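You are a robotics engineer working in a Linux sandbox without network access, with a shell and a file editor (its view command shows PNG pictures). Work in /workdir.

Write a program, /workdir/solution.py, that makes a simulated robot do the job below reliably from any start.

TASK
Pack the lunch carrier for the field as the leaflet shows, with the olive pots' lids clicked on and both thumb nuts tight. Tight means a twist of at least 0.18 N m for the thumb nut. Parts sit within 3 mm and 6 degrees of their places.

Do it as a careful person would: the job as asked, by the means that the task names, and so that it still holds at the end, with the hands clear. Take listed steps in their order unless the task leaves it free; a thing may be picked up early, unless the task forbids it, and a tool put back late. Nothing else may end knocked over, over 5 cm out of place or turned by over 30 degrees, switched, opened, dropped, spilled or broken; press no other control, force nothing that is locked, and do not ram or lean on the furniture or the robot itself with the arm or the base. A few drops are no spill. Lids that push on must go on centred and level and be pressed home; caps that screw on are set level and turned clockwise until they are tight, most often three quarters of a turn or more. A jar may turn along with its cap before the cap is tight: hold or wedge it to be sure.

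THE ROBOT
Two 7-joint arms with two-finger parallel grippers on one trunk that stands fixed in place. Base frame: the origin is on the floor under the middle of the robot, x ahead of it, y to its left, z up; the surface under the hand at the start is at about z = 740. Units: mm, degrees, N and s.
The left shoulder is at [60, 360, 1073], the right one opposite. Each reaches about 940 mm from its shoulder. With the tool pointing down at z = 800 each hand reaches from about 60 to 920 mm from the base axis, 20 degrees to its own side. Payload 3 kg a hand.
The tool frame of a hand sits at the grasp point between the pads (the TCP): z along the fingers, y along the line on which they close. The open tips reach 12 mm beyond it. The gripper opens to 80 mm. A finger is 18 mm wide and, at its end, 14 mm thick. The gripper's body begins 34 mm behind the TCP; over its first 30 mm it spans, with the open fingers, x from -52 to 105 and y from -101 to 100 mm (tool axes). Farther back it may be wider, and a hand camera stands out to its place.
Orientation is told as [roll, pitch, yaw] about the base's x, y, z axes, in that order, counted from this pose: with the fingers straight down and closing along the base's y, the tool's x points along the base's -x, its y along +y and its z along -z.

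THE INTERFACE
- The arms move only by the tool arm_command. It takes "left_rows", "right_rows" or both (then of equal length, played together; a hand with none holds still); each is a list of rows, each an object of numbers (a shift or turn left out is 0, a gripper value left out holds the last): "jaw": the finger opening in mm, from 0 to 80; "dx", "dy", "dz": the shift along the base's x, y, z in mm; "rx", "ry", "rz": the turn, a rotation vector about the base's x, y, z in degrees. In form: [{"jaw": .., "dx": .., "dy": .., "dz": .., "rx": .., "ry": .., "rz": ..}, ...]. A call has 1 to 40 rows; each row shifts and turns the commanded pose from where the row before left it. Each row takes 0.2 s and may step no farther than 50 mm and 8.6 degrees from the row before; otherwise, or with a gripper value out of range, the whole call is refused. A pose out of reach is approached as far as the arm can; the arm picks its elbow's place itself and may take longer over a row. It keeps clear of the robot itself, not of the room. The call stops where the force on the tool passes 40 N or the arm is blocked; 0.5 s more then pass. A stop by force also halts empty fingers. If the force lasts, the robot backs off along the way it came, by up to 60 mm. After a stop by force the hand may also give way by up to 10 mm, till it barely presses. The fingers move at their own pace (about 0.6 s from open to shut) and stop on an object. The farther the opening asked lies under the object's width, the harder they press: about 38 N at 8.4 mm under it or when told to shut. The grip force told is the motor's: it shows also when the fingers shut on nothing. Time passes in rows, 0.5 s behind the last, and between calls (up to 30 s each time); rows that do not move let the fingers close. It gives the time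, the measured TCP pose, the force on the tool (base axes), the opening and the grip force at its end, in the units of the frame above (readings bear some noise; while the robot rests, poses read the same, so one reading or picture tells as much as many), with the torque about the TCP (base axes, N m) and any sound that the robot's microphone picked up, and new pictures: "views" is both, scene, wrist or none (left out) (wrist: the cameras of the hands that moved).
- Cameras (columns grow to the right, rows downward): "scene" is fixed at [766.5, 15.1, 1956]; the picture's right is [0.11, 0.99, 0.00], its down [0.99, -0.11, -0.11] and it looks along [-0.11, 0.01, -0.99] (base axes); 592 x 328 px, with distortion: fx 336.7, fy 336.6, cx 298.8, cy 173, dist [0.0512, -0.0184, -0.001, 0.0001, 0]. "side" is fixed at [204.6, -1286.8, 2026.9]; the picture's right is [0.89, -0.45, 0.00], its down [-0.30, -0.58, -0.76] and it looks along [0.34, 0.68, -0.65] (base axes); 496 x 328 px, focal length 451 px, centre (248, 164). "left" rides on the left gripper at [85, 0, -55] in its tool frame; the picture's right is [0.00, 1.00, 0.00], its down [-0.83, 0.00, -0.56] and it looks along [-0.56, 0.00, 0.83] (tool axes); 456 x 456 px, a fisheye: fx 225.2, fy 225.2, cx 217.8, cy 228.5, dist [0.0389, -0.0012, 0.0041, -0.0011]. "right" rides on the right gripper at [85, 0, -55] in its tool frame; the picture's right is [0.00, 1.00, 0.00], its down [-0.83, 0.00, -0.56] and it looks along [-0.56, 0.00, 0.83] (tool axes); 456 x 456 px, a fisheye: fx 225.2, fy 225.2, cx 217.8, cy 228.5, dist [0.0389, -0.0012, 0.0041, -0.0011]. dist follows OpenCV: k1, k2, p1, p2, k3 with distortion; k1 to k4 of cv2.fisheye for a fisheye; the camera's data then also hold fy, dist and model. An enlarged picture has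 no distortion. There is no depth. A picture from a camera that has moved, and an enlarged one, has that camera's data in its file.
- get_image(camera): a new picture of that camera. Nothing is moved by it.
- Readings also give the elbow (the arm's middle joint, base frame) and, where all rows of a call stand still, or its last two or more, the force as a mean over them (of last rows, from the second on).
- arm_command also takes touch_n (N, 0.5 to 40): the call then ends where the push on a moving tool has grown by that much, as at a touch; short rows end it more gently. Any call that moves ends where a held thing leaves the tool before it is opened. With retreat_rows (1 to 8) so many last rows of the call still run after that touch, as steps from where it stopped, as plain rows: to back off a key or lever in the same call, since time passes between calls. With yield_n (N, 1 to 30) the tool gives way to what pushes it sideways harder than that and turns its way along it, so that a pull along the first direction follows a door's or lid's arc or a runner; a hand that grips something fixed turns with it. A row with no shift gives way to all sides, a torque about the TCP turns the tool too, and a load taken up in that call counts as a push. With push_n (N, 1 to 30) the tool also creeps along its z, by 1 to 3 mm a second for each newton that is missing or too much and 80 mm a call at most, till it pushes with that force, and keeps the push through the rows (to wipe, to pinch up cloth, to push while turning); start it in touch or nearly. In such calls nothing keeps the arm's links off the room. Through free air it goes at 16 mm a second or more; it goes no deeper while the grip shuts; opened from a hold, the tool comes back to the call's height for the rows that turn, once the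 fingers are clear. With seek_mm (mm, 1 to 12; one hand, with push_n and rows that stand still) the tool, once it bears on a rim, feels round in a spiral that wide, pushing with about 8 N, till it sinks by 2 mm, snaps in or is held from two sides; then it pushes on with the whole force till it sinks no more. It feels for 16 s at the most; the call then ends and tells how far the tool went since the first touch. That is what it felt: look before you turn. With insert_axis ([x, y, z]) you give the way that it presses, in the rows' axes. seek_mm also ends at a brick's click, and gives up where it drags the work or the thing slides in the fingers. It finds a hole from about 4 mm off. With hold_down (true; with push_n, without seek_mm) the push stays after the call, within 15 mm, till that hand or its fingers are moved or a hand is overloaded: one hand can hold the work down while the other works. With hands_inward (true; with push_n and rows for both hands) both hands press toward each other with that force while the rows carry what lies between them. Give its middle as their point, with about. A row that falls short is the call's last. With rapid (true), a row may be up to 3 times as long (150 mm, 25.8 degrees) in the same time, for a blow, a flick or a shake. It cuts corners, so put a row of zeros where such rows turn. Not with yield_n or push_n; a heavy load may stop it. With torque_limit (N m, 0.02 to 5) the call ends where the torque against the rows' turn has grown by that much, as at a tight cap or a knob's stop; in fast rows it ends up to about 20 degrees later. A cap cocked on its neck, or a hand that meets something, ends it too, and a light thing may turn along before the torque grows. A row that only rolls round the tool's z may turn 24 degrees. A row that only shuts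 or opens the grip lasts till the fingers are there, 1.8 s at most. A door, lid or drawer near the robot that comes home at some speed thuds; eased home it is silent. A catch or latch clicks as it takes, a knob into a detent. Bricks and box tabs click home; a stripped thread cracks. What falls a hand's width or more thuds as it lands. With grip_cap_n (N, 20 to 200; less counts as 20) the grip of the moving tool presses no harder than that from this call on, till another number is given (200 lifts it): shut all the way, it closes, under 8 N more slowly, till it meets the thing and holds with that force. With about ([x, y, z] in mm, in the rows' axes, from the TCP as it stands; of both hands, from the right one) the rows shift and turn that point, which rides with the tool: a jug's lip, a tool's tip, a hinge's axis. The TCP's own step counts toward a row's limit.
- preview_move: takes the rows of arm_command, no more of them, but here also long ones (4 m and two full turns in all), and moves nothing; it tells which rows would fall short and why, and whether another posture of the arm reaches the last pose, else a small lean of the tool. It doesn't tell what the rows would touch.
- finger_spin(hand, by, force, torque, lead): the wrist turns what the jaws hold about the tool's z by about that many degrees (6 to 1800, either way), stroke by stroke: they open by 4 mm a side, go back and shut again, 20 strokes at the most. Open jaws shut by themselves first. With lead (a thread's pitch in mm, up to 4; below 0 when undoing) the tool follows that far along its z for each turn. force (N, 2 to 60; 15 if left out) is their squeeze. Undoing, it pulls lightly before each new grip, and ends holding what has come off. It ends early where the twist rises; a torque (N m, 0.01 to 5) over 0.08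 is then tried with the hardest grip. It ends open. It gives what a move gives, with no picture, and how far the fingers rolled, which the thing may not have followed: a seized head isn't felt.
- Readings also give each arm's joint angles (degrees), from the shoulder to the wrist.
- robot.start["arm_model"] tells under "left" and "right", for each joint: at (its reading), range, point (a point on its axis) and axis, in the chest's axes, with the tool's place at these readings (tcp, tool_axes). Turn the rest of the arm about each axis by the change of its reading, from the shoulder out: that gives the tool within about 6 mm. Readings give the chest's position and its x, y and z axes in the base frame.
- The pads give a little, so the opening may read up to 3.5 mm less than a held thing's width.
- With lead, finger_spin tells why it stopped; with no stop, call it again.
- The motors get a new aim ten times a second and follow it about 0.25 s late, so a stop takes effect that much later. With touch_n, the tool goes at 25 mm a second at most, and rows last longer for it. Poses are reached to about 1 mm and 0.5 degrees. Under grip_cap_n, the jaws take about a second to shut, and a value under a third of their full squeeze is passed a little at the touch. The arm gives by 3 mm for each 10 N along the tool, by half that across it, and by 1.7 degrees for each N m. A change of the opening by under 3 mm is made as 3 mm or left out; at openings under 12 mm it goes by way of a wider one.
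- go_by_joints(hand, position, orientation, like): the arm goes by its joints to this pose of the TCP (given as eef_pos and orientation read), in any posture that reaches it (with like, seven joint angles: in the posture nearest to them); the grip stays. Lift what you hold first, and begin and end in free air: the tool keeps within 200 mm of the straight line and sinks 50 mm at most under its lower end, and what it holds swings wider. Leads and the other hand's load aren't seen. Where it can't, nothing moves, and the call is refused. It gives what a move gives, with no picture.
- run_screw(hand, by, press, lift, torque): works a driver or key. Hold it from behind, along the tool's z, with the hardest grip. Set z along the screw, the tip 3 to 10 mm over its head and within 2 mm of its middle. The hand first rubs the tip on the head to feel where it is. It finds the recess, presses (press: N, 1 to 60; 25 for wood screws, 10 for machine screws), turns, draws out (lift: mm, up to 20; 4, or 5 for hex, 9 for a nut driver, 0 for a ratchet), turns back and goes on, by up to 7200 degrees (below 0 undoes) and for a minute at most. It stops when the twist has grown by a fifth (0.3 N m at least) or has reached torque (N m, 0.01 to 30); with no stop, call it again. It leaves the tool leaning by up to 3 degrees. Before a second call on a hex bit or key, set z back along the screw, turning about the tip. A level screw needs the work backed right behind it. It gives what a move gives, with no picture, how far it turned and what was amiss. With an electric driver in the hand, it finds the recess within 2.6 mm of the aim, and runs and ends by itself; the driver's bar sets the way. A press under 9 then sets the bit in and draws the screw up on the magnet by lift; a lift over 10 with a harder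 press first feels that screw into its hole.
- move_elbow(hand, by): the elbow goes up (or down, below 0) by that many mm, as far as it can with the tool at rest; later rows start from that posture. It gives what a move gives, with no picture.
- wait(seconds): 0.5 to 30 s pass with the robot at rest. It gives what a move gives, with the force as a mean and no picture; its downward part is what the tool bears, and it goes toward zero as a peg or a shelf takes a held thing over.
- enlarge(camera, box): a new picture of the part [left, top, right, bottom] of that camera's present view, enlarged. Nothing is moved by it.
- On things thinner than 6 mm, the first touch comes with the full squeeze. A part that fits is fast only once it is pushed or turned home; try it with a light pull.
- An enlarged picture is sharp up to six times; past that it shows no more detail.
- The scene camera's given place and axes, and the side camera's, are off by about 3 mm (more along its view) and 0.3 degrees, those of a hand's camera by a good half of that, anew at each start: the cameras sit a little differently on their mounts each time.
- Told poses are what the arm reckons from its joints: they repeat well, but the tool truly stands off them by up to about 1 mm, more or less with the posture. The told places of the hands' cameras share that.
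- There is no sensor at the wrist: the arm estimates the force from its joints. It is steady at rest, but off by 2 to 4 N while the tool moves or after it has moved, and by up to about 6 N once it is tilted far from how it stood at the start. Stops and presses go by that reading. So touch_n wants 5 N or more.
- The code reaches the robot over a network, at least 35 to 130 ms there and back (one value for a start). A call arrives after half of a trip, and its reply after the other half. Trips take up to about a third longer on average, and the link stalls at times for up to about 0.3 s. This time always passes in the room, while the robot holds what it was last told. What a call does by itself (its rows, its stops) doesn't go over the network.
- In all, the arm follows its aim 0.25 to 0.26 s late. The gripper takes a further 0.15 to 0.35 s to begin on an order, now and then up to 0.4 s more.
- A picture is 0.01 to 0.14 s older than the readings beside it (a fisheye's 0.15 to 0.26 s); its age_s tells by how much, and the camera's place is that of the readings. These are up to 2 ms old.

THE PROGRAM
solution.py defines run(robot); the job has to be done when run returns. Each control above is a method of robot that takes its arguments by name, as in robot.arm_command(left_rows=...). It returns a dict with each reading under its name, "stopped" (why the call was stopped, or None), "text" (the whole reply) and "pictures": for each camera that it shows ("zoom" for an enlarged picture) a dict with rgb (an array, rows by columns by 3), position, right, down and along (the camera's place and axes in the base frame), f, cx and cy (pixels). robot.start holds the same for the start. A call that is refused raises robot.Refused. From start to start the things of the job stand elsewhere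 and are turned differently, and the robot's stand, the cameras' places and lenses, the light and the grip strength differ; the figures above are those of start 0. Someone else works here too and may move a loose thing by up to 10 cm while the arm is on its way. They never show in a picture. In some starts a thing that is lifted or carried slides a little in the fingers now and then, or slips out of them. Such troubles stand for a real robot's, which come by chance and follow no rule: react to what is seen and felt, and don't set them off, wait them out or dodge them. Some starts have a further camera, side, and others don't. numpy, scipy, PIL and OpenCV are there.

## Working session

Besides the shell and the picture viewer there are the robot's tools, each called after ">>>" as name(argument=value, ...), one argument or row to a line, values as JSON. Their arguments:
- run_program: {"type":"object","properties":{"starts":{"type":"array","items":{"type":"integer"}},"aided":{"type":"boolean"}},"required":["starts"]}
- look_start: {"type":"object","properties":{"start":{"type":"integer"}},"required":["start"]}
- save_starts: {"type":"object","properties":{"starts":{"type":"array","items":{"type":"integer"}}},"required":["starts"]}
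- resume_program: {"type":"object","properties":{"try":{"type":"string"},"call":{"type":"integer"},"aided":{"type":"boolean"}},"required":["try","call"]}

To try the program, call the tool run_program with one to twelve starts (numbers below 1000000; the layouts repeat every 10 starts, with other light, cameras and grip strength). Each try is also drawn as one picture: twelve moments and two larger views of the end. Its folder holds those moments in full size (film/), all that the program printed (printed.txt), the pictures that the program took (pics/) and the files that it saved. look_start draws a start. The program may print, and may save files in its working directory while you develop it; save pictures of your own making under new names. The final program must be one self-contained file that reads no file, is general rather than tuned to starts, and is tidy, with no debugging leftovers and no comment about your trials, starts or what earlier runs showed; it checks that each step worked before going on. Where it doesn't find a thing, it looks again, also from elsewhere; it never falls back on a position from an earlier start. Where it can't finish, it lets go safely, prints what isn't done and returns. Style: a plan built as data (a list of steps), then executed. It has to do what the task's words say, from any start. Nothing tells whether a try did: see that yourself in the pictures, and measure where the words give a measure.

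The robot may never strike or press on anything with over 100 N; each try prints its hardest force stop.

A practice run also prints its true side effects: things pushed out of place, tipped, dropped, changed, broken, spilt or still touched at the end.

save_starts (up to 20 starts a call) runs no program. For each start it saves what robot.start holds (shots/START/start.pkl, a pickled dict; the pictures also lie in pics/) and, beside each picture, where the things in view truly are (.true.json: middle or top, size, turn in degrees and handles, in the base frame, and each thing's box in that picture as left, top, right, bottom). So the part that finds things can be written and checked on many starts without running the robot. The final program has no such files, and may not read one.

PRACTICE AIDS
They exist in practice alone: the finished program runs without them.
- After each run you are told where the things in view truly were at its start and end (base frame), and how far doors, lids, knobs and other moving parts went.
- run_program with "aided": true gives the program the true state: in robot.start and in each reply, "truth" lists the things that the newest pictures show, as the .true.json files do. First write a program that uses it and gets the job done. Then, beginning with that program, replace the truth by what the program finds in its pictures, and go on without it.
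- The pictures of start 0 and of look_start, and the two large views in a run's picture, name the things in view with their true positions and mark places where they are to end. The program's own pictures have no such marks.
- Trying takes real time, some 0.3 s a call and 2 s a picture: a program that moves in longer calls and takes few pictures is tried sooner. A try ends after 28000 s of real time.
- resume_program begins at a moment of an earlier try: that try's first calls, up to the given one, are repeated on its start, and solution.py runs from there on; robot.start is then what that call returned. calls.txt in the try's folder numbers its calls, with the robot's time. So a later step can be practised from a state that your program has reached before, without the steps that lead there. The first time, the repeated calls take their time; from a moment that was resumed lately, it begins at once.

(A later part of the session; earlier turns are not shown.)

>>> run_program(
  starts=[24,28,29,31,32,33,34,35,36,37,38,39],
  aided=true,
)

```text
start 24: the program ran to its end; ended at 2087 s after 861 calls; force stops 0; side effects: none; picture: runs/028_start24/film.png
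truly, at the start (base frame, mm): carrier frame middle [811.0, 20.0, 835.0], turned -92.0 degrees; red lunch tin middle [803.0, 230.0, 767.0], turned -89.0 degrees; stuffed pepper middle [644.0, 360.0, 759.0], turned -63.0 degrees; stuffed pepper middle [606.0, 291.0, 759.0], turned -78.0 degrees; stuffed pepper middle [624.0, 222.0, 759.0], turned -23.0 degrees; stuffed pepper middle [606.0, 144.0, 759.0], turned -30.0 degrees; blue lunch tin middle [819.0, -191.0, 767.0], turned -88.0 degrees; olive pot middle [601.0, -173.0, 754.0], turned -62.0 degrees; olive pot middle [700.0, -204.0, 754.0], turned -83.0 degrees; cream lunch tin middle [797.0, 435.0, 767.0], turned -16.0 degrees; sesame bread ring middle [654.0, -45.0, 752.0], turned -117.0 degrees; carrier lid middle [819.0, -373.0, 751.0], turned -88.0 degrees; carrier handle middle [687.0, 176.0, 761.0], turned -93.0 degrees; olive pot lid middle [592.0, -314.0, 745.0], turned -94.0 degrees; olive pot lid middle [703.0, -291.0, 745.0], turned -93.0 degrees; thumb nut middle [715.0, -421.0, 746.0], turned -88.0 degrees
truly, at the end (base frame, mm): carrier frame middle [779.0, 2.0, 835.0], turned -94.0 degrees; red lunch tin middle [779.0, 3.0, 772.0], turned -94.0 degrees; stuffed pepper middle [755.0, 31.0, 771.0], turned -95.0 degrees; stuffed pepper middle [752.0, -22.0, 771.0], turned -97.0 degrees; stuffed pepper middle [807.0, 27.0, 771.0], turned -36.0 degrees; stuffed pepper middle [804.0, -26.0, 771.0], turned -39.0 degrees; blue lunch tin middle [779.0, 2.0, 822.0], turned -93.0 degrees; olive pot middle [778.0, -28.0, 816.0], turned -66.0 degrees; olive pot middle [781.0, 33.0, 816.0], turned -71.0 degrees; cream lunch tin middle [780.0, 2.0, 872.0], turned -94.0 degrees; sesame bread ring middle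 [780.0, 1.0, 864.0], turned -112.0 degrees; carrier lid middle [780.0, 3.0, 906.0], turned -46.0 degrees; carrier handle middle [778.0, 3.0, 938.0], turned -94.0 degrees; olive pot lid middle [781.0, 33.0, 828.0], turned -71.0 degrees; thumb nut middle [784.0, 81.0, 928.0], turned -73.0 degrees; thumb nut middle [774.0, -76.0, 928.0], turned -85.0 degrees
put blue tin: the blue tin has been moved
put left nut: the thumb nut has left the fingers
calls 861 real 2529 clock 2087.1

start 28: the program ran to its end; ended at 227 s after 134 calls; force stops 0; side effects: none; picture: runs/028_start28/film.png
truly, at the start (base frame, mm): carrier frame middle [810.0, 20.0, 835.0], turned -90.0 degrees; red lunch tin middle [850.0, 239.0, 767.0], turned -105.0 degrees; stuffed pepper middle [581.0, 349.0, 759.0], turned -68.0 degrees; stuffed pepper middle [685.0, 327.0, 759.0], turned -92.0 degrees; stuffed pepper middle [642.0, 201.0, 759.0], turned -18.0 degrees; stuffed pepper middle [656.0, 118.0, 759.0], turned -3.0 degrees; blue lunch tin middle [815.0, -180.0, 767.0], turned -90.0 degrees; olive pot middle [620.0, -189.0, 754.0], turned -116.0 degrees; olive pot middle [693.0, -177.0, 754.0], turned -92.0 degrees; cream lunch tin middle [854.0, 439.0, 767.0], turned -1.0 degrees; sesame bread ring middle [630.0, -59.0, 752.0], turned -105.0 degrees; carrier lid middle [812.0, -395.0, 751.0], turned -92.0 degrees; carrier handle middle [707.0, 122.0, 761.0], turned -91.0 degrees; olive pot lid middle [584.0, -268.0, 745.0], turned -89.0 degrees; olive pot lid middle [675.0, -272.0, 745.0], turned -81.0 degrees; thumb nut middle [604.0, -370.0, 746.0], turned -114.0 degrees
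truly, at the end (base frame, mm): carrier frame middle [810.0, 20.0, 835.0], turned -90.0 degrees; red lunch tin middle [919.0, 224.0, 767.0], turned -105.0 degrees; stuffed pepper middle [581.0, 349.0, 759.0], turned -68.0 degrees; stuffed pepper middle [685.0, 327.0, 759.0], turned -92.0 degrees; stuffed pepper middle [642.0, 201.0, 759.0], turned -18.0 degrees; stuffed pepper middle [656.0, 118.0, 759.0], turned -3.0 degrees; blue lunch tin middle [815.0, -180.0, 767.0], turned -90.0 degrees; olive pot middle [620.0, -189.0, 754.0], turned -116.0 degrees; olive pot middle [693.0, -177.0, 754.0], turned -92.0 degrees; cream lunch tin middle [854.0, 439.0, 767.0], turned -1.0 degrees; sesame bread ring middle [630.0, -59.0, 752.0], turned -105.0 degrees; carrier lid middle [812.0, -395.0, 751.0], turned -92.0 degrees; carrier handle middle [707.0, 122.0, 761.0], turned -91.0 degrees; olive pot lid middle [584.0, -268.0, 745.0], turned -89.0 degrees; olive pot lid middle [675.0, -272.0, 745.0], turned -81.0 degrees; thumb nut middle [604.0, -370.0, 746.0], turned -114.0 degrees
e the red tin
put red tin: there is no room to handle the red tin
gave up on: put red tin
Not done: put red tin; slide red tin; put far right pepper; put far left pepper; put near right pepper; put ne
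calls 134 real 258 clock 227.4

start 29: the program ran to its end; ended at 1968 s after 806 calls; force stops 0; side effects: none; picture: runs/028_start29/film.png
truly, at the start (base frame, mm): carrier frame middle [824.0, 20.0, 835.0], turned -91.0 degrees; red lunch tin middle [830.0, 220.0, 767.0], turned -90.0 degrees; stuffed pepper middle [616.0, 360.0, 759.0], turned -78.0 degrees; stuffed pepper middle [586.0, 289.0, 759.0], turned -58.0 degrees; stuffed pepper middle [587.0, 206.0, 759.0], turned -29.0 degrees; stuffed pepper middle [592.0, 106.0, 759.0], turned -55.0 degrees; blue lunch tin middle [823.0, -191.0, 767.0], turned -92.0 degrees; olive pot middle [594.0, -184.0, 754.0], turned -66.0 degrees; olive pot middle [687.0, -193.0, 754.0], turned -96.0 degrees; cream lunch tin middle [847.0, 437.0, 767.0], turned 34.0 degrees; sesame bread ring middle [661.0, -37.0, 752.0], turned -75.0 degrees; carrier lid middle [842.0, -400.0, 751.0], turned -83.0 degrees; carrier handle middle [694.0, 163.0, 761.0], turned -77.0 degrees; olive pot lid middle [600.0, -293.0, 745.0], turned -57.0 degrees; olive pot lid middle [692.0, -267.0, 745.0], turned -93.0 degrees; thumb nut middle [645.0, -375.0, 746.0], turned -105.0 degrees
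truly, at the end (base frame, mm): carrier frame middle [784.0, 2.0, 835.0], turned -94.0 degrees; red lunch tin middle [784.0, 3.0, 772.0], turned -94.0 degrees; stuffed pepper middle [761.0, 30.0, 771.0], turned -107.0 degrees; stuffed pepper middle [756.0, -21.0, 771.0], turned -81.0 degrees; stuffed pepper middle [813.0, 27.0, 771.0], turned -43.0 degrees; stuffed pepper middle [808.0, -25.0, 771.0], turned -62.0 degrees; blue lunch tin middle [784.0, 2.0, 822.0], turned -93.0 degrees; olive pot middle [782.0, -28.0, 816.0], turned -69.0 degrees; olive pot middle [786.0, 33.0, 816.0], turned -84.0 degrees; cream lunch tin middle [785.0, 2.0, 872.0], turned -94.0 degrees; sesame bread ring middle [784.0, 1.0, 864.0], turned -78.0 degrees; carrier lid middle [784.0, 1.0, 906.0], turned -47.0 degrees; carrier handle middle [784.0, 3.0, 938.0], turned -94.0 degrees; olive pot lid middle [782.0, -28.0, 828.0], turned -40.0 degrees; olive pot lid middle [786.0, 33.0, 828.0], turned -76.0 degrees; thumb nut middle [789.0, 81.0, 928.0], turned -98.0 degrees

calls 806 real 2440 clock 1968.1

start 31: the program ran to its end; ended at 1975 s after 814 calls; force stops 0; side effects: none; picture: runs/028_start31/film.png
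truly, at the start (base frame, mm): carrier frame middle [792.0, 19.0, 835.0], turned -90.0 degrees; red lunch tin middle [891.0, 228.0, 767.0], turned -90.0 degrees; stuffed pepper middle [709.0, 301.0, 759.0], turned -55.0 degrees; stuffed pepper middle [635.0, 285.0, 759.0], turned -104.0 degrees; stuffed pepper middle [582.0, 211.0, 759.0], turned -40.0 degrees; stuffed pepper middle [634.0, 97.0, 759.0], turned -32.0 degrees; blue lunch tin middle [819.0, -190.0, 767.0], turned -90.0 degrees; olive pot middle [635.0, -177.0, 754.0], turned -87.0 degrees; olive pot middle [704.0, -181.0, 754.0], turned -94.0 degrees; cream lunch tin middle [806.0, 446.0, 767.0], turned 20.0 degrees; sesame bread ring middle [646.0, -71.0, 752.0], turned -86.0 degrees; carrier lid middle [854.0, -396.0, 751.0], turned -79.0 degrees; carrier handle middle [700.0, 140.0, 761.0], turned -90.0 degrees; olive pot lid middle [611.0, -271.0, 745.0], turned -55.0 degrees; olive pot lid middle [703.0, -259.0, 745.0], turned -94.0 degrees; thumb nut middle [607.0, -344.0, 746.0], turned -110.0 degrees
truly, at the end (base frame, mm): carrier frame middle [776.0, 2.0, 835.0], turned -88.0 degrees; red lunch tin middle [776.0, 2.0, 772.0], turned -88.0 degrees; stuffed pepper middle [751.0, -26.0, 771.0], turned -98.0 degrees; stuffed pepper middle [748.0, 27.0, 771.0], turned -122.0 degrees; stuffed pepper middle [801.0, 29.0, 771.0], turned -48.0 degrees; stuffed pepper middle [804.0, -23.0, 771.0], turned -34.0 degrees; blue lunch tin middle [775.0, 2.0, 822.0], turned -88.0 degrees; olive pot middle [777.0, -30.0, 816.0], turned -80.0 degrees; olive pot middle [774.0, 32.0, 816.0], turned -52.0 degrees; cream lunch tin middle [776.0, 2.0, 872.0], turned -88.0 degrees; sesame bread ring middle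 [776.0, 1.0, 864.0], turned -84.0 degrees; carrier lid middle [777.0, 2.0, 906.0], turned -36.0 degrees; carrier handle middle [776.0, 2.0, 938.0], turned -88.0 degrees; olive pot lid middle [777.0, -30.0, 828.0], turned -37.0 degrees; olive pot lid middle [774.0, 32.0, 828.0], turned -71.0 degrees; thumb nut middle [773.0, 81.0, 928.0], turned -85.0 degrees
put blue tin: the blue tin has been moved
calls 814 real 2398 clock 1975.4

start 32: the program ran to its end; ended at 2122 s after 843 calls; force stops 0; side effects: none; picture: runs/028_start32/film.png
truly, at the start (base frame, mm): carrier frame middle [810.0, 20.0, 835.0], turned -90.0 degrees; red lunch tin middle [852.0, 233.0, 767.0], turned -81.0 degrees; stuffed pepper middle [609.0, 353.0, 759.0], turned -105.0 degrees; stuffed pepper middle [620.0, 273.0, 759.0], turned -85.0 degrees; stuffed pepper middle [611.0, 205.0, 759.0], turned -53.0 degrees; stuffed pepper middle [591.0, 97.0, 759.0], turned -62.0 degrees; blue lunch tin middle [821.0, -187.0, 767.0], turned -95.0 degrees; olive pot middle [598.0, -140.0, 754.0], turned -92.0 degrees; olive pot middle [667.0, -187.0, 754.0], turned -102.0 degrees; cream lunch tin middle [800.0, 452.0, 767.0], turned 24.0 degrees; sesame bread ring middle [618.0, -17.0, 752.0], turned -77.0 degrees; carrier lid middle [832.0, -388.0, 751.0], turned -102.0 degrees; carrier handle middle [710.0, 165.0, 761.0], turned -95.0 degrees; olive pot lid middle [585.0, -273.0, 745.0], turned -94.0 degrees; olive pot lid middle [667.0, -280.0, 745.0], turned -76.0 degrees; thumb nut middle [614.0, -369.0, 746.0], turned -107.0 degrees
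truly, at the end (base frame, mm): carrier frame middle [776.0, 4.0, 835.0], turned -91.0 degrees; red lunch tin middle [776.0, 4.0, 772.0], turned -91.0 degrees; stuffed pepper middle [752.0, 30.0, 771.0], turned -132.0 degrees; stuffed pepper middle [750.0, -21.0, 771.0], turned -106.0 degrees; stuffed pepper middle [803.0, 30.0, 771.0], turned -64.0 degrees; stuffed pepper middle [802.0, -21.0, 771.0], turned -68.0 degrees; blue lunch tin middle [777.0, 4.0, 822.0], turned -91.0 degrees; olive pot middle [777.0, -27.0, 816.0], turned -94.0 degrees; olive pot middle [777.0, 34.0, 816.0], turned -92.0 degrees; cream lunch tin middle [777.0, 4.0, 872.0], turned -91.0 degrees; sesame bread ring middle [777.0, 4.0, 864.0], turned -70.0 degrees; carrier lid middle [778.0, 4.0, 906.0], turned -63.0 degrees; carrier handle middle [776.0, 3.0, 938.0], turned -91.0 degrees; olive pot lid middle [777.0, -27.0, 828.0], turned -79.0 degrees; olive pot lid middle [777.0, 34.0, 828.0], turned -51.0 degrees; thumb nut middle [778.0, 83.0, 928.0], turned -96.0 degrees
put near left pepper: the pepper has been moved
calls 843 real 2685 clock 2121.8

start 33: the program ran to its end; ended at 1481 s after 840 calls; force stops 0; side effects: none; picture: runs/028_start33/film.png
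truly, at the start (base frame, mm): carrier frame middle [810.0, 20.0, 835.0], turned -90.0 degrees; red lunch tin middle [816.0, 222.0, 767.0], turned -88.0 degrees; stuffed pepper middle [666.0, 391.0, 759.0], turned -69.0 degrees; stuffed pepper middle [604.0, 282.0, 759.0], turned -31.0 degrees; stuffed pepper middle [696.0, 285.0, 759.0], turned -55.0 degrees; stuffed pepper middle [610.0, 135.0, 759.0], turned -61.0 degrees; blue lunch tin middle [819.0, -182.0, 767.0], turned -88.0 degrees; olive pot middle [620.0, -208.0, 754.0], turned -96.0 degrees; olive pot middle [697.0, -189.0, 754.0], turned -96.0 degrees; cream lunch tin middle [815.0, 455.0, 767.0], turned 8.0 degrees; sesame bread ring middle [658.0, -61.0, 752.0], turned -60.0 degrees; carrier lid middle [838.0, -392.0, 751.0], turned -87.0 degrees; carrier handle middle [683.0, 135.0, 761.0], turned -95.0 degrees; olive pot lid middle [603.0, -310.0, 745.0], turned -98.0 degrees; olive pot lid middle [684.0, -292.0, 745.0], turned -83.0 degrees; thumb nut middle [637.0, -426.0, 746.0], turned -122.0 degrees
truly, at the end (base frame, mm): carrier frame middle [777.0, 4.0, 835.0], turned -89.0 degrees; red lunch tin middle [777.0, 5.0, 772.0], turned -89.0 degrees; stuffed pepper middle [752.0, 29.0, 771.0], turned -97.0 degrees; stuffed pepper middle [753.0, -22.0, 771.0], turned -54.0 degrees; stuffed pepper middle [803.0, 31.0, 771.0], turned -74.0 degrees; blue lunch tin middle [777.0, 4.0, 822.0], turned -89.0 degrees; olive pot middle [779.0, -27.0, 816.0], turned -89.0 degrees; cream lunch tin middle [778.0, 4.0, 872.0], turned -89.0 degrees; carrier lid middle [779.0, 5.0, 906.0], turned -46.0 degrees; carrier handle middle [778.0, 5.0, 938.0], turned -89.0 degrees; olive pot lid middle [779.0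, -27.0, 828.0], turned -68.0 degrees; olive pot lid middle [778.0, 34.0, 828.0], turned -52.0 degrees; thumb nut middle [637.0, -426.0, 746.0], turned -122.0 degrees; thumb nut middle [781.0, -66.0, 933.0], turned -27.0 degrees
e found
put right nut: the carrier is not to be found
put right nut: the carrier is not to be found
gave up on: put right nut
Not done: put right nut; tighten right nut; put left nut; tighten left nut
calls 840 real 1493 clock 1481.0

start 34: the program ran to its end; ended at 2813 s after 1010 calls; force stops 0; side effects: none; picture: runs/028_start34/film.png
truly, at the start (base frame, mm): carrier frame middle [811.0, 20.0, 835.0], turned -92.0 degrees; red lunch tin middle [803.0, 230.0, 767.0], turned -89.0 degrees; stuffed pepper middle [644.0, 360.0, 759.0], turned -63.0 degrees; stuffed pepper middle [606.0, 291.0, 759.0], turned -78.0 degrees; stuffed pepper middle [624.0, 222.0, 759.0], turned -23.0 degrees; stuffed pepper middle [606.0, 144.0, 759.0], turned -30.0 degrees; blue lunch tin middle [819.0, -191.0, 767.0], turned -88.0 degrees; olive pot middle [601.0, -173.0, 754.0], turned -62.0 degrees; olive pot middle [700.0, -204.0, 754.0], turned -83.0 degrees; cream lunch tin middle [797.0, 435.0, 767.0], turned -16.0 degrees; sesame bread ring middle [654.0, -45.0, 752.0], turned -117.0 degrees; carrier lid middle [819.0, -373.0, 751.0], turned -88.0 degrees; carrier handle middle [687.0, 176.0, 761.0], turned -93.0 degrees; olive pot lid middle [592.0, -314.0, 745.0], turned -94.0 degrees; olive pot lid middle [703.0, -291.0, 745.0], turned -93.0 degrees; thumb nut middle [715.0, -421.0, 746.0], turned -88.0 degrees
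truly, at the end (base frame, mm): carrier frame middle [779.0, 2.0, 835.0], turned -93.0 degrees; red lunch tin middle [779.0, 2.0, 772.0], turned -93.0 degrees; stuffed pepper middle [753.0, 30.0, 771.0], turned -92.0 degrees; stuffed pepper middle [753.0, -22.0, 771.0], turned -106.0 degrees; stuffed pepper middle [806.0, 27.0, 771.0], turned -35.0 degrees; stuffed pepper middle [804.0, -25.0, 771.0], turned -38.0 degrees; blue lunch tin middle [779.0, 2.0, 822.0], turned -92.0 degrees; olive pot middle [778.0, -29.0, 816.0], turned -63.0 degrees; olive pot middle [781.0, 32.0, 816.0], turned -71.0 degrees; cream lunch tin middle [780.0, 2.0, 872.0], turned -93.0 degrees; sesame bread ring middle [780.0, 3.0, 864.0], turned -107.0 degrees; carrier lid middle [780.0, 2.0, 906.0], turned -45.0 degrees; carrier handle middle [778.0, 2.0, 938.0], turned -93.0 degrees; olive pot lid middle [778.0, -29.0, 828.0], turned -78.0 degrees; olive pot lid middle [781.0, 32.0, 828.0], turned -70.0 degrees; thumb nut middle [783.0, 81.0, 928.0], turned -69.0 degrees
put red tin: the red tin has left the fingers
put red tin: the red tin meets nothing in its seat
put right pot: the olive pot has left the fingers
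tighten left nut: the nut doesn't get tight
calls 1010 real 3758 clock 2812.5

start 35: the program ran to its end; ended at 2016 s after 804 calls; force stops 0; side effects: none; picture: runs/028_start35/film.png
truly, at the start (base frame, mm): carrier frame middle [810.0, 20.0, 835.0], turned -90.0 degrees; red lunch tin middle [846.0, 258.0, 767.0], turned -85.0 degrees; stuffed pepper middle [630.0, 368.0, 759.0], turned -96.0 degrees; stuffed pepper middle [600.0, 299.0, 759.0], turned -102.0 degrees; stuffed pepper middle [692.0, 299.0, 759.0], turned -72.0 degrees; stuffed pepper middle [630.0, 137.0, 759.0], turned -48.0 degrees; blue lunch tin middle [848.0, -185.0, 767.0], turned -88.0 degrees; olive pot middle [631.0, -198.0, 754.0], turned -91.0 degrees; olive pot middle [732.0, -204.0, 754.0], turned -107.0 degrees; cream lunch tin middle [789.0, 454.0, 767.0], turned 10.0 degrees; sesame bread ring middle [660.0, -50.0, 752.0], turned -105.0 degrees; carrier lid middle [802.0, -393.0, 751.0], turned -89.0 degrees; carrier handle middle [700.0, 131.0, 761.0], turned -81.0 degrees; olive pot lid middle [599.0, -290.0, 745.0], turned -99.0 degrees; olive pot lid middle [688.0, -298.0, 745.0], turned -89.0 degrees; thumb nut middle [635.0, -412.0, 746.0], turned -109.0 degrees
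truly, at the end (base frame, mm): carrier frame middle [779.0, 2.0, 835.0], turned -90.0 degrees; red lunch tin middle [779.0, 3.0, 772.0], turned -90.0 degrees; stuffed pepper middle [805.0, 29.0, 771.0], turned -92.0 degrees; stuffed pepper middle [806.0, -24.0, 771.0], turned -58.0 degrees; blue lunch tin middle [779.0, 2.0, 822.0], turned -90.0 degrees; olive pot middle [780.0, -30.0, 816.0], turned -87.0 degrees; olive pot middle [779.0, 32.0, 816.0], turned -92.0 degrees; cream lunch tin middle [780.0, 2.0, 872.0], turned -90.0 degrees; sesame bread ring middle [780.0, 2.0, 864.0], turned -105.0 degrees; carrier lid middle [780.0, 3.0, 906.0], turned -49.0 degrees; carrier handle middle [779.0, 2.0, 938.0], turned -90.0 degrees; olive pot lid middle [780.0, -30.0, 828.0], turned -84.0 degrees; olive pot lid middle [779.0, 32.0, 828.0], turned -70.0 degrees; thumb nut middle [779.0, 81.0, 928.0], turned -115.0 degrees; thumb nut middle [779.0, -77.0, 928.0], turned -86.0 degrees
put left pot's lid: the pot lid has been moved
calls 804 real 2421 clock 2015.7

start 36: the program ran to its end; ended at 2008 s after 810 calls; force stops 0; side effects: none; picture: runs/028_start36/film.png
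truly, at the start (base frame, mm): carrier frame middle [810.0, 20.0, 835.0], turned -90.0 degrees; red lunch tin middle [823.0, 232.0, 767.0], turned -88.0 degrees; stuffed pepper middle [689.0, 281.0, 759.0], turned -82.0 degrees; stuffed pepper middle [598.0, 270.0, 759.0], turned -71.0 degrees; stuffed pepper middle [592.0, 199.0, 759.0], turned -43.0 degrees; stuffed pepper middle [601.0, 98.0, 759.0], turned -9.0 degrees; blue lunch tin middle [851.0, -192.0, 767.0], turned -89.0 degrees; olive pot middle [604.0, -209.0, 754.0], turned -86.0 degrees; olive pot middle [700.0, -206.0, 754.0], turned -87.0 degrees; cream lunch tin middle [859.0, 417.0, 767.0], turned 3.0 degrees; sesame bread ring middle [634.0, -65.0, 752.0], turned -72.0 degrees; carrier lid middle [824.0, -415.0, 751.0], turned -99.0 degrees; carrier handle middle [699.0, 127.0, 761.0], turned -78.0 degrees; olive pot lid middle [615.0, -280.0, 745.0], turned -90.0 degrees; olive pot lid middle [704.0, -290.0, 745.0], turned -83.0 degrees; thumb nut middle [696.0, -414.0, 746.0], turned -97.0 degrees
truly, at the end (base frame, mm): carrier frame middle [778.0, 3.0, 835.0], turned -90.0 degrees; red lunch tin middle [778.0, 3.0, 772.0], turned -90.0 degrees; stuffed pepper middle [752.0, -23.0, 771.0], turned -107.0 degrees; stuffed pepper middle [751.0, 29.0, 771.0], turned -90.0 degrees; stuffed pepper middle [804.0, 28.0, 771.0], turned -52.0 degrees; stuffed pepper middle [803.0, -23.0, 771.0], turned -14.0 degrees; blue lunch tin middle [778.0, 3.0, 822.0], turned -90.0 degrees; olive pot middle [778.0, -30.0, 816.0], turned -81.0 degrees; olive pot middle [778.0, 33.0, 816.0], turned -71.0 degrees; cream lunch tin middle [779.0, 3.0, 872.0], turned -90.0 degrees; sesame bread ring middle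 [779.0, 3.0, 864.0], turned -72.0 degrees; carrier lid middle [780.0, 3.0, 906.0], turned -58.0 degrees; carrier handle middle [778.0, 3.0, 938.0], turned -90.0 degrees; olive pot lid middle [778.0, -30.0, 828.0], turned -74.0 degrees; olive pot lid middle [778.0, 33.0, 828.0], turned -61.0 degrees; thumb nut middle [778.0, 82.0, 928.0], turned -66.0 degrees

calls 810 real 2520 clock 2007.6

start 37: the program ran to its end; ended at 3322 s after 1059 calls; force stops 0; side effects: none; picture: runs/028_start37/film.png
truly, at the start (base frame, mm): carrier frame middle [810.0, 20.0, 835.0], turned -90.0 degrees; red lunch tin middle [826.0, 219.0, 767.0], turned -89.0 degrees; stuffed pepper middle [625.0, 384.0, 759.0], turned -108.0 degrees; stuffed pepper middle [616.0, 295.0, 759.0], turned -65.0 degrees; stuffed pepper middle [632.0, 211.0, 759.0], turned -38.0 degrees; stuffed pepper middle [588.0, 98.0, 759.0], turned -7.0 degrees; blue lunch tin middle [830.0, -180.0, 767.0], turned -90.0 degrees; olive pot middle [626.0, -202.0, 754.0], turned -94.0 degrees; olive pot middle [700.0, -191.0, 754.0], turned -84.0 degrees; cream lunch tin middle [836.0, 402.0, 767.0], turned -6.0 degrees; sesame bread ring middle [617.0, -82.0, 752.0], turned -108.0 degrees; carrier lid middle [819.0, -391.0, 751.0], turned -98.0 degrees; carrier handle middle [700.0, 151.0, 761.0], turned -89.0 degrees; olive pot lid middle [620.0, -291.0, 745.0], turned -92.0 degrees; olive pot lid middle [700.0, -280.0, 745.0], turned -90.0 degrees; thumb nut middle [654.0, -414.0, 746.0], turned -87.0 degrees
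truly, at the end (base frame, mm): carrier frame middle [782.0, 4.0, 835.0], turned -97.0 degrees; red lunch tin middle [782.0, 4.0, 772.0], turned -97.0 degrees; stuffed pepper middle [760.0, 34.0, 771.0], turned -144.0 degrees; stuffed pepper middle [755.0, -19.0, 771.0], turned -96.0 degrees; stuffed pepper middle [813.0, 26.0, 771.0], turned -55.0 degrees; stuffed pepper middle [806.0, -25.0, 771.0], turned -13.0 degrees; blue lunch tin middle [782.0, 4.0, 822.0], turned -97.0 degrees; olive pot middle [779.0, -26.0, 816.0], turned -97.0 degrees; olive pot middle [787.0, 33.0, 816.0], turned -51.0 degrees; cream lunch tin middle [783.0, 4.0, 872.0], turned -97.0 degrees; sesame bread ring middle [783.0, 4.0, 864.0], turned -114.0 degrees; carrier lid middle [784.0, 3.0, 906.0], turned -64.0 degrees; carrier handle middle [783.0, 4.0, 938.0], turned -98.0 degrees; olive pot lid middle [779.0, -26.0, 828.0], turned -84.0 degrees; olive pot lid middle [787.0, 33.0, 828.0], turned -76.0 degrees; thumb nut middle [792.0, 82.0, 928.0], turned -73.0 degrees
tighten right nut: the nut doesn't get tight
put left nut: the thumb nut has been moved
tighten left nut: the nut doesn't get tight
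calls 1059 real 4880 clock 3321.6

start 38: the program ran to its end; ended at 2115 s after 841 calls; force stops 0; side effects: none; picture: runs/028_start38/film.png
truly, at the start (base frame, mm): carrier frame middle [810.0, 20.0, 835.0], turned -90.0 degrees; red lunch tin middle [850.0, 239.0, 767.0], turned -105.0 degrees; stuffed pepper middle [581.0, 349.0, 759.0], turned -68.0 degrees; stuffed pepper middle [685.0, 327.0, 759.0], turned -92.0 degrees; stuffed pepper middle [642.0, 201.0, 759.0], turned -18.0 degrees; stuffed pepper middle [656.0, 118.0, 759.0], turned -3.0 degrees; blue lunch tin middle [815.0, -180.0, 767.0], turned -90.0 degrees; olive pot middle [620.0, -189.0, 754.0], turned -116.0 degrees; olive pot middle [693.0, -177.0, 754.0], turned -92.0 degrees; cream lunch tin middle [854.0, 439.0, 767.0], turned -1.0 degrees; sesame bread ring middle [630.0, -59.0, 752.0], turned -105.0 degrees; carrier lid middle [812.0, -395.0, 751.0], turned -92.0 degrees; carrier handle middle [707.0, 122.0, 761.0], turned -91.0 degrees; olive pot lid middle [584.0, -268.0, 745.0], turned -89.0 degrees; olive pot lid middle [675.0, -272.0, 745.0], turned -81.0 degrees; thumb nut middle [604.0, -370.0, 746.0], turned -114.0 degrees
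truly, at the end (base frame, mm): carrier frame middle [778.0, 3.0, 835.0], turned -90.0 degrees; red lunch tin middle [778.0, 3.0, 772.0], turned -90.0 degrees; stuffed pepper middle [752.0, 30.0, 771.0], turned -98.0 degrees; stuffed pepper middle [753.0, -22.0, 771.0], turned -122.0 degrees; stuffed pepper middle [805.0, 29.0, 771.0], turned -28.0 degrees; stuffed pepper middle [804.0, -22.0, 771.0], turned -13.0 degrees; blue lunch tin middle [779.0, 3.0, 822.0], turned -90.0 degrees; olive pot middle [779.0, -28.0, 816.0], turned -109.0 degrees; olive pot middle [779.0, 34.0, 816.0], turned -52.0 degrees; cream lunch tin middle [779.0, 3.0, 872.0], turned -90.0 degrees; sesame bread ring middle [779.0, 3.0, 864.0], turned -105.0 degrees; carrier lid middle [779.0, 3.0, 906.0], turned -53.0 degrees; carrier handle middle [777.0, 3.0, 938.0], turned -90.0 degrees; olive pot lid middle [779.0, -28.0, 828.0], turned -79.0 degrees; olive pot lid middle [779.0, 34.0, 828.0], turned -61.0 degrees; thumb nut middle [778.0, -76.0, 928.0], turned -110.0 degrees
put handle: the handle has left the fingers
calls 841 real 2685 clock 2114.7

start 39: the program ran to its end; ended at 4089 s after 1188 calls; force stops 0; side effects: none; picture: runs/028_start39/film.png
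truly, at the start (base frame, mm): carrier frame middle [824.0, 20.0, 835.0], turned -91.0 degrees; red lunch tin middle [830.0, 220.0, 767.0], turned -90.0 degrees; stuffed pepper middle [616.0, 360.0, 759.0], turned -78.0 degrees; stuffed pepper middle [586.0, 289.0, 759.0], turned -58.0 degrees; stuffed pepper middle [587.0, 206.0, 759.0], turned -29.0 degrees; stuffed pepper middle [592.0, 106.0, 759.0], turned -55.0 degrees; blue lunch tin middle [823.0, -191.0, 767.0], turned -92.0 degrees; olive pot middle [594.0, -184.0, 754.0], turned -66.0 degrees; olive pot middle [687.0, -193.0, 754.0], turned -96.0 degrees; cream lunch tin middle [847.0, 437.0, 767.0], turned 34.0 degrees; sesame bread ring middle [661.0, -37.0, 752.0], turned -75.0 degrees; carrier lid middle [842.0, -400.0, 751.0], turned -83.0 degrees; carrier handle middle [694.0, 163.0, 761.0], turned -77.0 degrees; olive pot lid middle [600.0, -293.0, 745.0], turned -57.0 degrees; olive pot lid middle [692.0, -267.0, 745.0], turned -93.0 degrees; thumb nut middle [645.0, -375.0, 746.0], turned -105.0 degrees
truly, at the end (base frame, mm): carrier frame middle [791.0, 2.0, 835.0], turned -92.0 degrees; red lunch tin middle [791.0, 1.0, 772.0], turned -92.0 degrees; stuffed pepper middle [765.0, 27.0, 771.0], turned -104.0 degrees; stuffed pepper middle [764.0, -25.0, 771.0], turned -79.0 degrees; stuffed pepper middle [818.0, 26.0, 771.0], turned -41.0 degrees; stuffed pepper middle [818.0, -26.0, 771.0], turned -56.0 degrees; blue lunch tin middle [791.0, 1.0, 822.0], turned -92.0 degrees; olive pot middle [791.0, -31.0, 816.0], turned -63.0 degrees; olive pot middle [790.0, 32.0, 816.0], turned -81.0 degrees; cream lunch tin middle [791.0, 1.0, 872.0], turned -92.0 degrees; sesame bread ring middle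 [791.0, 0.0, 864.0], turned -82.0 degrees; carrier lid middle [792.0, 1.0, 906.0], turned -50.0 degrees; carrier handle middle [791.0, 2.0, 938.0], turned -92.0 degrees; olive pot lid middle [791.0, -31.0, 828.0], turned -37.0 degrees; olive pot lid middle [790.0, 32.0, 828.0], turned -68.0 degrees; thumb nut middle [794.0, 81.0, 928.0], turned -113.0 degrees
tighten right nut: the nut doesn't get tight
tighten right nut: the nut doesn't get tight
tighten left nut: the nut doesn't get tight
calls 1188 real 6237 clock 4088.9
```

```bash
cd /workdir/runs; ls 028_start39; ls 028_start39/pics | wc -l; sed -n '/== tighten right nut/,/== put left nut/p' 028_start39/dbg.txt | cut -c1-190 | head -40
```

```text
calls.txt
dbg.txt
film
film.png
log.pkl
pics
printed.txt
snaps.pkl
solution.py
texts.txt
488
== tighten right nut (call 609)
  #611 p130 fit thumb nut 0.81 at [780.9 -70.5 926.5] yaw -91.5 d [-0.12  0.17] || frame [783.0, 6.0] -91.0
  #616 p131 fit thumb nut 0.77 at [781.2 -70.3 926. ] yaw -91.5 d [-0.26  0.32 -0.48] || frame [783.0, 6.0] -91.0
  #618 spin 96 0.26 rolled 96.0 2 [780.4, -71.1, 942.1] [0.4, 0.1, 40.2] 39.6 1211.2 None
  #620 spin 96 0.26 rolled 96.0 2 [781.7, -70.6, 942.7] [0.1, -0.1, 40.4] 38.7 1222.8 None
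  #622 spin 96 0.26 rolled 96.0 2 [782.1, -69.8, 941.6] [0.0, 0.0, 40.8] 38.7 1234.5 None
  #624 p132 fit thumb nut 0.81 at [782.3 -69.9 925.4] yaw -91.5 d [-0.35  1.12 -0.62] || frame [784.0, 7.0] -91.0
  #626 spin 96 0.26 rolled 96.0 2 [781.9, -70.6, 941.2] [0.1, -0.2, 40.6] 38.7 1247.2 None
  #628 spin 96 0.26 rolled 96.0 2 [782.6, -69.5, 942.6] [-0.2, 0.1, 40.4] 38.7 1258.9 None
  #630 spin 96 0.26 rolled 96.0 2 [783.2, -69.7, 941.4] [0.1, -0.1, 40.6] 38.6 1270.5 None
  #632 p133 fit thumb nut 0.80 at [783.4 -69.9 924.9] yaw -91.5 d [-0.1   1.11 -0.53] || frame [784.0, 7.0] -91.0
  #634 spin 96 0.26 rolled 96.0 2 [783.0, -70.2, 941.0] [0.2, 0.0, 40.5] 38.7 1283.6 None
  #636 spin 96 0.26 rolled 96.0 2 [783.6, -69.8, 941.2] [0.0, -0.1, 40.6] 38.7 1295.2 None
  #638 spin 96 0.26 rolled 96.0 2 [782.9, -70.4, 941.0] [0.0, -0.1, 40.5] 38.7 1306.9 None
  #640 p134 fit thumb nut 0.80 at [784.  -70.  924.3] yaw -91.5 d [ 0.12  0.57 -0.53] || frame [785.0, 7.0] -91.0
  #642 spin 96 0.26 rolled 96.0 2 [783.5, -71.2, 941.1] [0.0, 0.3, 40.3] 38.7 1320.0 None
  #644 spin 96 0.26 rolled 96.0 2 [783.3, -70.3, 940.7] [0.2, -0.2, 40.7] 39.6 1331.6 None
  #646 spin 96 0.26 rolled 96.0 2 [783.6, -70.6, 940.4] [-0.2, -0.3, 40.6] 38.7 1343.2 None
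  #648 p135 fit thumb nut 0.81 at [784.4 -70.1 923.9] yaw -91.5 d [ 0.06  0.38 -0.47] || frame [785.0, 7.0] -91.0
  #650 spin 96 0.26 rolled 96.0 2 [783.4, -70.6, 940.9] [0.0, 0.1, 40.6] 38.6 1356.4 None
  #652 spin 96 0.26 rolled 96.0 2 [784.7, -70.5, 940.4] [0.2, -0.2, 40.4] 38.7 1368.0 None
  #654 spin 96 0.26 rolled 96.0 2 [784.5, -70.3, 939.8] [-0.2, 0.0, 40.7] 38.7 1379.7 None
  #656 p136 fit thumb nut 0.81 at [784.6 -70.5 923.3] yaw -91.5 d [ 0.45  0.22 -0.53] || frame [786.0, 7.0] -91.0
  #658 spin 96 0.26 rolled 96.0 2 [784.2, -70.7, 939.9] [0.1, 0.1, 40.4] 38.7 1393.0 None
  #660 spin 96 0.26 rolled 96.0 2 [783.9, -71.0, 939.3] [0.0, -0.1, 40.7] 38.6 1404.7 None
  #662 spin 96 0.26 rolled 96.0 2 [784.1, -71.1, 939.4] [0.0, -0.2, 40.6] 38.6 1416.4 None
  #664 p137 fit thumb nut 0.80 at [785.4 -70.6 922.8] yaw -91.5 d [ 0.09  0.79 -0.5 ] || frame [786.0, 7.0] -91.0
  #666 spin 96 0.26 rolled 96.0 2 [784.5, -70.9, 939.6] [0.2, 0.1, 40.6] 38.7 1429.4 None
  #668 spin 96 0.26 rolled 96.0 2 [784.7, -71.0, 939.3] [0.2, 0.0, 40.8] 38.7 1441.0 None
  #670 spin 96 0.26 rolled 96.0 2 [784.9, -71.3, 939.5] [-0.1, 0.0, 40.4] 38.7 1452.4 None
  #672 p138 fit thumb nut 0.79 at [786.4 -70.3 921.9] yaw -91.5 d [-0.31  1.02 -0.91] || frame [786.0, 7.0] -90.0
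  #674 spin 96 0.26 rolled 96.0 2 [785.8, -70.8, 938.8] [0.3, -0.1, 40.6] 38.6 1465.5 None
  #676 spin 96 0.26 rolled 96.0 2 [785.9, -70.7, 938.7] [-0.1, 0.1, 40.8] 38.7 1477.4 None
  #678 spin 96 0.26 rolled 96.0 2 [786.4, -70.4, 937.9] [0.2, 0.0, 40.5] 38.7 1489.1 None
  #680 p139 fit thumb nut 0.80 at [786.4 -69.9 921.1] yaw -91.5 d [-0.44 -0.03 -0.81] || frame [787.0, 7.0] -90.0
  #682 spin 96 0.26 rolled 2.0 2 [788.0, -70.9, 937.0] [0.0, -0.2, 124.6] 39.6 1507.0 the twist at the wrist rose to the torque asked for
  #684 p140 fit thumb nut 0.78 at [788.  -69.6 921.2] yaw -91.5 d [-0.34  1.65  0.08] || frame [787.0, 7.0] -90.0
  #685 spin 30 0.26 rolled 30.0 2 [785.4, -69.9, 937.8] [0.0, 0.1, 56.3] 40.4 1523.2 None
  #687 spin 96 0.26 rolled 96.0 3 [787.1, -70.1, 937.5] [0.1, -0.1, 35.9] 40.7 1544.3 None
  #689 spin 96 0.26 rolled 96.0 3 [786.1, -70.6, 936.7] [0.1, 0.0, 35.0] 40.7 1566.1 None
```

```bash
cd /workdir/runs; for r in 028_*; do echo $r $(sed -n '/== tighten right nut/,/== put left nut/p' $r/dbg.txt | grep -c ' spin ') $(sed -n '/== tighten left nut/,$p' $r/dbg.txt | grep -c ' spin '); done
```

```text
028_start24 29 25
028_start28 0 0
028_start29 26 26
028_start31 26 26
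028_start32 34 26
028_start33 0 0
028_start34 36 56
028_start35 26 26
028_start36 26 29
028_start37 86 64
028_start38 31 27
028_start39 96 75
```

```bash
cd /workdir/runs; awk '/^#682 /,/^#690 /' 028_start39/texts.txt | grep -v -E 'left_|chest|elbow|joint' | cut -c1-260; sed -n '/== tighten right nut/,/== put left nut/p' 028_start39/dbg.txt | sed -n 41,140p | grep ' spin ' | awk '{print $3,$6,$7,($16=="None"?"-":"STOP")}' | tr '\n' ';'
```

```text
#682 finger_spin {'hand': 'right', 'by': 96, 'force': 15, 'torque': 0.26, 'lead': 0.8}
    clock: 1507.0
    right_eef_pos: [788.0, -70.9, 937.0]
    right_orientation: [0.0, -0.2, 124.6]
    right_wrist_force: [-1.4, 0.6, 0.1]
    right_mean force: [-1.89, 0.71, 0.11]
    right_ft_torque: [-0.08, -0.09, 0.01]
    right_finger_gap: 39.6
    right_finger_force: 0.1
    fingers rolled: 2.0
    strokes: 2
    stopped: the twist at the wrist rose to the torque asked for
#683 arm_command {'right_rows': (8, {'dx': -1.6, 'dy': 1.0, 'dz': 0.6, 'rx': -0.2, 'ry': -0.1, 'rz': -36.1}, None)}
    clock: 1509.2
    right_eef_pos: [786.0, -69.8, 937.7]
    right_orientation: [-0.2, 0.1, 88.7]
    right_wrist_force: [-2.1, -0.3, 0.9]
    right_mean force: [-1.91, -0.33, 0.76]
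    right_ft_torque: [-0.03, -0.25, 0.13]
    right_finger_gap: 39.6
    right_finger_force: 0.0
#685 finger_spin {'hand': 'right', 'by': 30, 'force': 15, 'torque': 0.26, 'lead': 0.8}
    clock: 1523.2
    right_eef_pos: [785.4, -69.9, 937.8]
    right_orientation: [0.0, 0.1, 56.3]
    right_wrist_force: [-2.6, 0.4, 2.1]
    right_mean force: [-2.14, 0.08, 2.04]
    right_ft_torque: [0.1, -0.41, 0.14]
    right_finger_gap: 40.4
    right_finger_force: 0.1
    fingers rolled: 30.0
    strokes: 2
#686 arm_command {'right_rows': (13, {'dx': 2.6, 'dy': 0.3, 'dz': -0.1, 'rx': 0.1, 'ry': 0.0, 'rz': 80.2}, None)}
    clock: 1526.3
    right_eef_pos: [787.8, -69.8, 937.7]
    right_orientation: [-0.1, 0.0, 136.4]
    right_wrist_force: [-2.1, 1.0, 0.6]
    right_mean force: [-2.47, 1.0, 0.97]
    right_ft_torque: [0.0, -0.17, -0.01]
    right_finger_gap: 40.4
    right_finger_force: 0.1
#687 finger_spin {'hand': 'right', 'by': 96, 'force': 15, 'torque': 0.26, 'lead': 0.8}
    clock: 1544.3
    right_eef_pos: [787.1, -70.1, 937.5]
    right_orientation: [0.1, -0.1, 35.9]
    right_wrist_force: [-0.3, 0.0, -0.4]
    right_mean force: [-0.39, 0.08, -0.4]
    right_ft_torque: [0.0, -0.13, 0.01]
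    right_finger_gap: 40.7
    right_finger_force: 0.1
    fingers rolled: 96.0
    strokes: 3
#688 arm_command {'right_rows': (16, {'dx': 0.9, 'dy': 0.5, 'dz': 0.2, 'rx': -0.1, 'ry': -0.1, 'rz': 100.6}, None)}
    clock: 1548.0
    right_eef_pos: [788.8, -70.3, 937.4]
    right_orientation: [-0.1, 0.3, 136.2]
    right_wrist_force: [-2.1, 0.7, 1.3]
    right_mean force: [-2.13, 0.87, 1.18]
    right_ft_torque: [-0.07, -0.25, -0.02]
    right_finger_gap: 40.7
    right_finger_force: 0.0
#689 finger_spin {'hand': 'right', 'by': 96, 'force': 15, 'torque': 0.26, 'lead': 0.8}
    clock: 1566.1
    right_eef_pos: [786.1, -70.6, 936.7]
    right_orientation: [0.1, 0.0, 35.0]
    right_wrist_force: [-2.2, 1.3, 0.3]
    right_mean force: [-2.36, 1.39, 0.27]
    right_ft_torque: [-0.06, -0.08, 0.04]
    right_finger_gap: 40.7
    right_finger_force: 0.2
    fingers rolled: 96.0
    strokes: 3
#690 arm_command {'right_rows': (11, {'dx': 1.9, 'dy': 1.0, 'dz': 1.0, 'rx': -0.0, 'ry': -0.1, 'rz': 53.5}, None)}
96 63.0 2 STOP;30 30.0 2 -;96 96.0 3 -;96 96.0 3 -;96 96.0 3 -;96 96.0 3 -;96 96.0 3 -;96 96.0 3 -;96 96.0 3 -;96 96.0 3 -;96 56.0 2 STOP;30 30.0 2 -;96 63.0 2 STOP;30 30.0 2 -;96 56.0 2 STOP;30 30.0 2 -;96 96.0 3 -;96 96.0 3 -;96 96.0 3 -;96 96.0 3 -;96 96.0 3 -;96 22.0 2 STOP;30 30.0 2 -;96 96.0 3 -;96 96.0 3 -;96 63.0 2 STOP;30 30.0 2 -;96 63.0 2 STOP;30 30.0 2 -;96 96.0 3 -;96 96.0 3 -;96 56.0 2 STOP;30 30.0 2 -;96 96.0 3 -;96 96.0 3 -;96 22.0 2 STOP;30 30.0 2 -;96 22.0 2 STOP;30 30.0 2 -;96 22.0 2 STOP;30 30.0 2 -;96 96.0 3 -;96 96.0 3 -;96 21.0 2 STOP;30 30.0 2 -;96 96.0 3 -;96 53.0 2 STOP;30 30.0 2 -;96 52.0 2 STOP;30 30.0 2 -;96 21.0 2 STOP;30 30.0 2 -;96 22.0 2 STOP;30 30.0 2 -;96 52.0 2 STOP;30 30.0 2 -;96 96.0 3 -;96 22.0 2 STOP;30 30.0 2 -;96 96.0 3 -;96 96.0 3 -;96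 53.0 2 STOP;30 30.0 2 -;96 96.0 3 -;
```

```bash
cd /workdir/runs; for r in 028_start{24,29,31,32,34,35,36,37,38}; do echo -n "$r: "; grep ' spin ' $r/dbg.txt | awk '{s=$3"/"$6"/"$7($16=="None"?"":"S"); if (s==p) n++; else {if (p!="") printf "%s%s ", p, (n>1?"x"n:""); p=s; n=1}} END{print p}' | cut -c1-700; done; grep -h finger_force 028_start39/texts.txt | sort | uniq -c | sort -k3 -n | tail -3; for r in 028_*; do echo -n "$r "; grep -h finger_force $r/texts.txt | awk '{print $2}' | sort -n | tail -1; done
```

```text
028_start24: 96/96.0/2x24 96/11.0/2S 30/30.0/2 96/96.0/3 96/21.0/2S 30/12.0/2S 96/96.0/2x23 96/63.0/3S 30/1.0/2S
028_start29: 96/96.0/2x24 96/22.0/2S 30/17.0/2S 96/96.0/2x24 96/21.0/2S 30/17.0/2S
028_start31: 96/96.0/2x24 96/1.0/2S 30/0.0/2S 96/96.0/2x24 96/11.0/2S 30/12.0/2S
028_start32: 96/96.0/2x24 96/11.0/2S 30/30.0/2 96/53.0/2S 30/30.0/2 96/96.0/3 96/22.0/2S 30/30.0/2 96/96.0/3 96/63.0/2S 30/11.0/2S 96/96.0/2x24 96/21.0/2S 30/17.0/2S
028_start34: 96/96.0/2x24 96/12.0/2S 30/30.0/2 96/22.0/2S 30/30.0/2 96/96.0/3 96/23.0/2S 30/30.0/1 96/96.0/3x3 96/59.0/2S 30/18.0/2S 96/96.0/2x23 96/63.0/3S 30/30.0/1 96/96.0/3 96/0.0/2S 30/30.0/1 96/1.0/2S 30/30.0/1 96/1.0/2S 30/30.0/1 96/1.0/2S 30/30.0/1 96/2.0/2S 30/30.0/1 96/2.0/2S 30/30.0/1 96/1.0/2S 30/30.0/1 96/1.0/2S 30/30.0/1 96/1.0/2S 30/30.0/1 96/1.0/2S 30/30.0/1 96/1.0/2S 30/30.0/1 96/2.0/2S 30/30.0/1 96/2.0/2S 30/30.0/2 96/2.0/2S 30/30.0/2 96/2.0/2S 30/1.0/2S
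028_start35: 96/96.0/2x24 96/12.0/2S 30/18.0/2S 96/96.0/2x24 96/41.0/2S 30/2.0/2S
028_start36: 96/96.0/2x24 96/11.0/2S 30/11.0/2S 96/96.0/2x23 96/63.0/3S 30/30.0/1 96/0.0/2S 30/30.0/2 96/1.0/2S 30/1.0/2S
028_start37: 96/96.0/2x24 96/22.0/2S 30/30.0/1 96/96.0/2 96/59.0/2S 30/30.0/1 96/96.0/2 96/96.0/3 96/76.0/2S 30/30.0/1 96/69.0/2S 30/30.0/1 96/53.0/2S 30/30.0/1 96/76.0/2S 30/30.0/1 96/96.0/2 96/76.0/2S 30/30.0/1 96/76.0/2S 30/30.0/1 96/69.0/2S 30/30.0/1 96/96.0/2x5 96/76.0/2S 30/30.0/1 96/96.0/2x5 96/96.0/3x3 96/96.0/2x2 96/63.0/3S 30/30.0/1 96/96.0/2 96/96.0/3 96/1.0/2S 30/30.0/1 96/96.0/3 96/0.0/2S 30/30.0/1 96/0.0/2S 30/30.0/1 96/2.0/2S 30/30.0/1 96/2.0/2S 30/30.0/1 96/2.0/2S 30/30.0/1 96/2.0/2S 30/30.0/1 96/1.0/2S 30/30.0/1 96/2.0/2S 30/1.0/2S 96/96.0/2x23 96/63.0/3S 30/30.0/1 96/96.0/2x5 96/0.0/2S 30/30.0/1 96/1.0/2S 30/30.0/1 96/1.0/2S 30/30.0/1 96/1.0/2S 30/30.0/1 96/0.0/2S 30/30.0/1 96/2.0/2S 30
028_start38: 96/96.0/2x23 96/63.0/3S 30/30.0/1 96/1.0/2S 30/30.0/2 96/1.0/2S 30/30.0/2 96/2.0/2S 30/1.0/2S 96/96.0/2x23 96/63.0/3S 30/30.0/1 96/1.0/2S 30/1.0/2S
      1     right_finger_force: 40.6
      1     left_finger_force: 40.8
      2     left_finger_force: 40.9
028_start24 30.6
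028_start28 0.2
028_start29 33.7
028_start31 30.5
028_start32 38.8
028_start33 42.5
028_start34 41.7
028_start35 31.9
028_start36 33.6
028_start37 39.6
028_start38 40.6
028_start39 40.9
```

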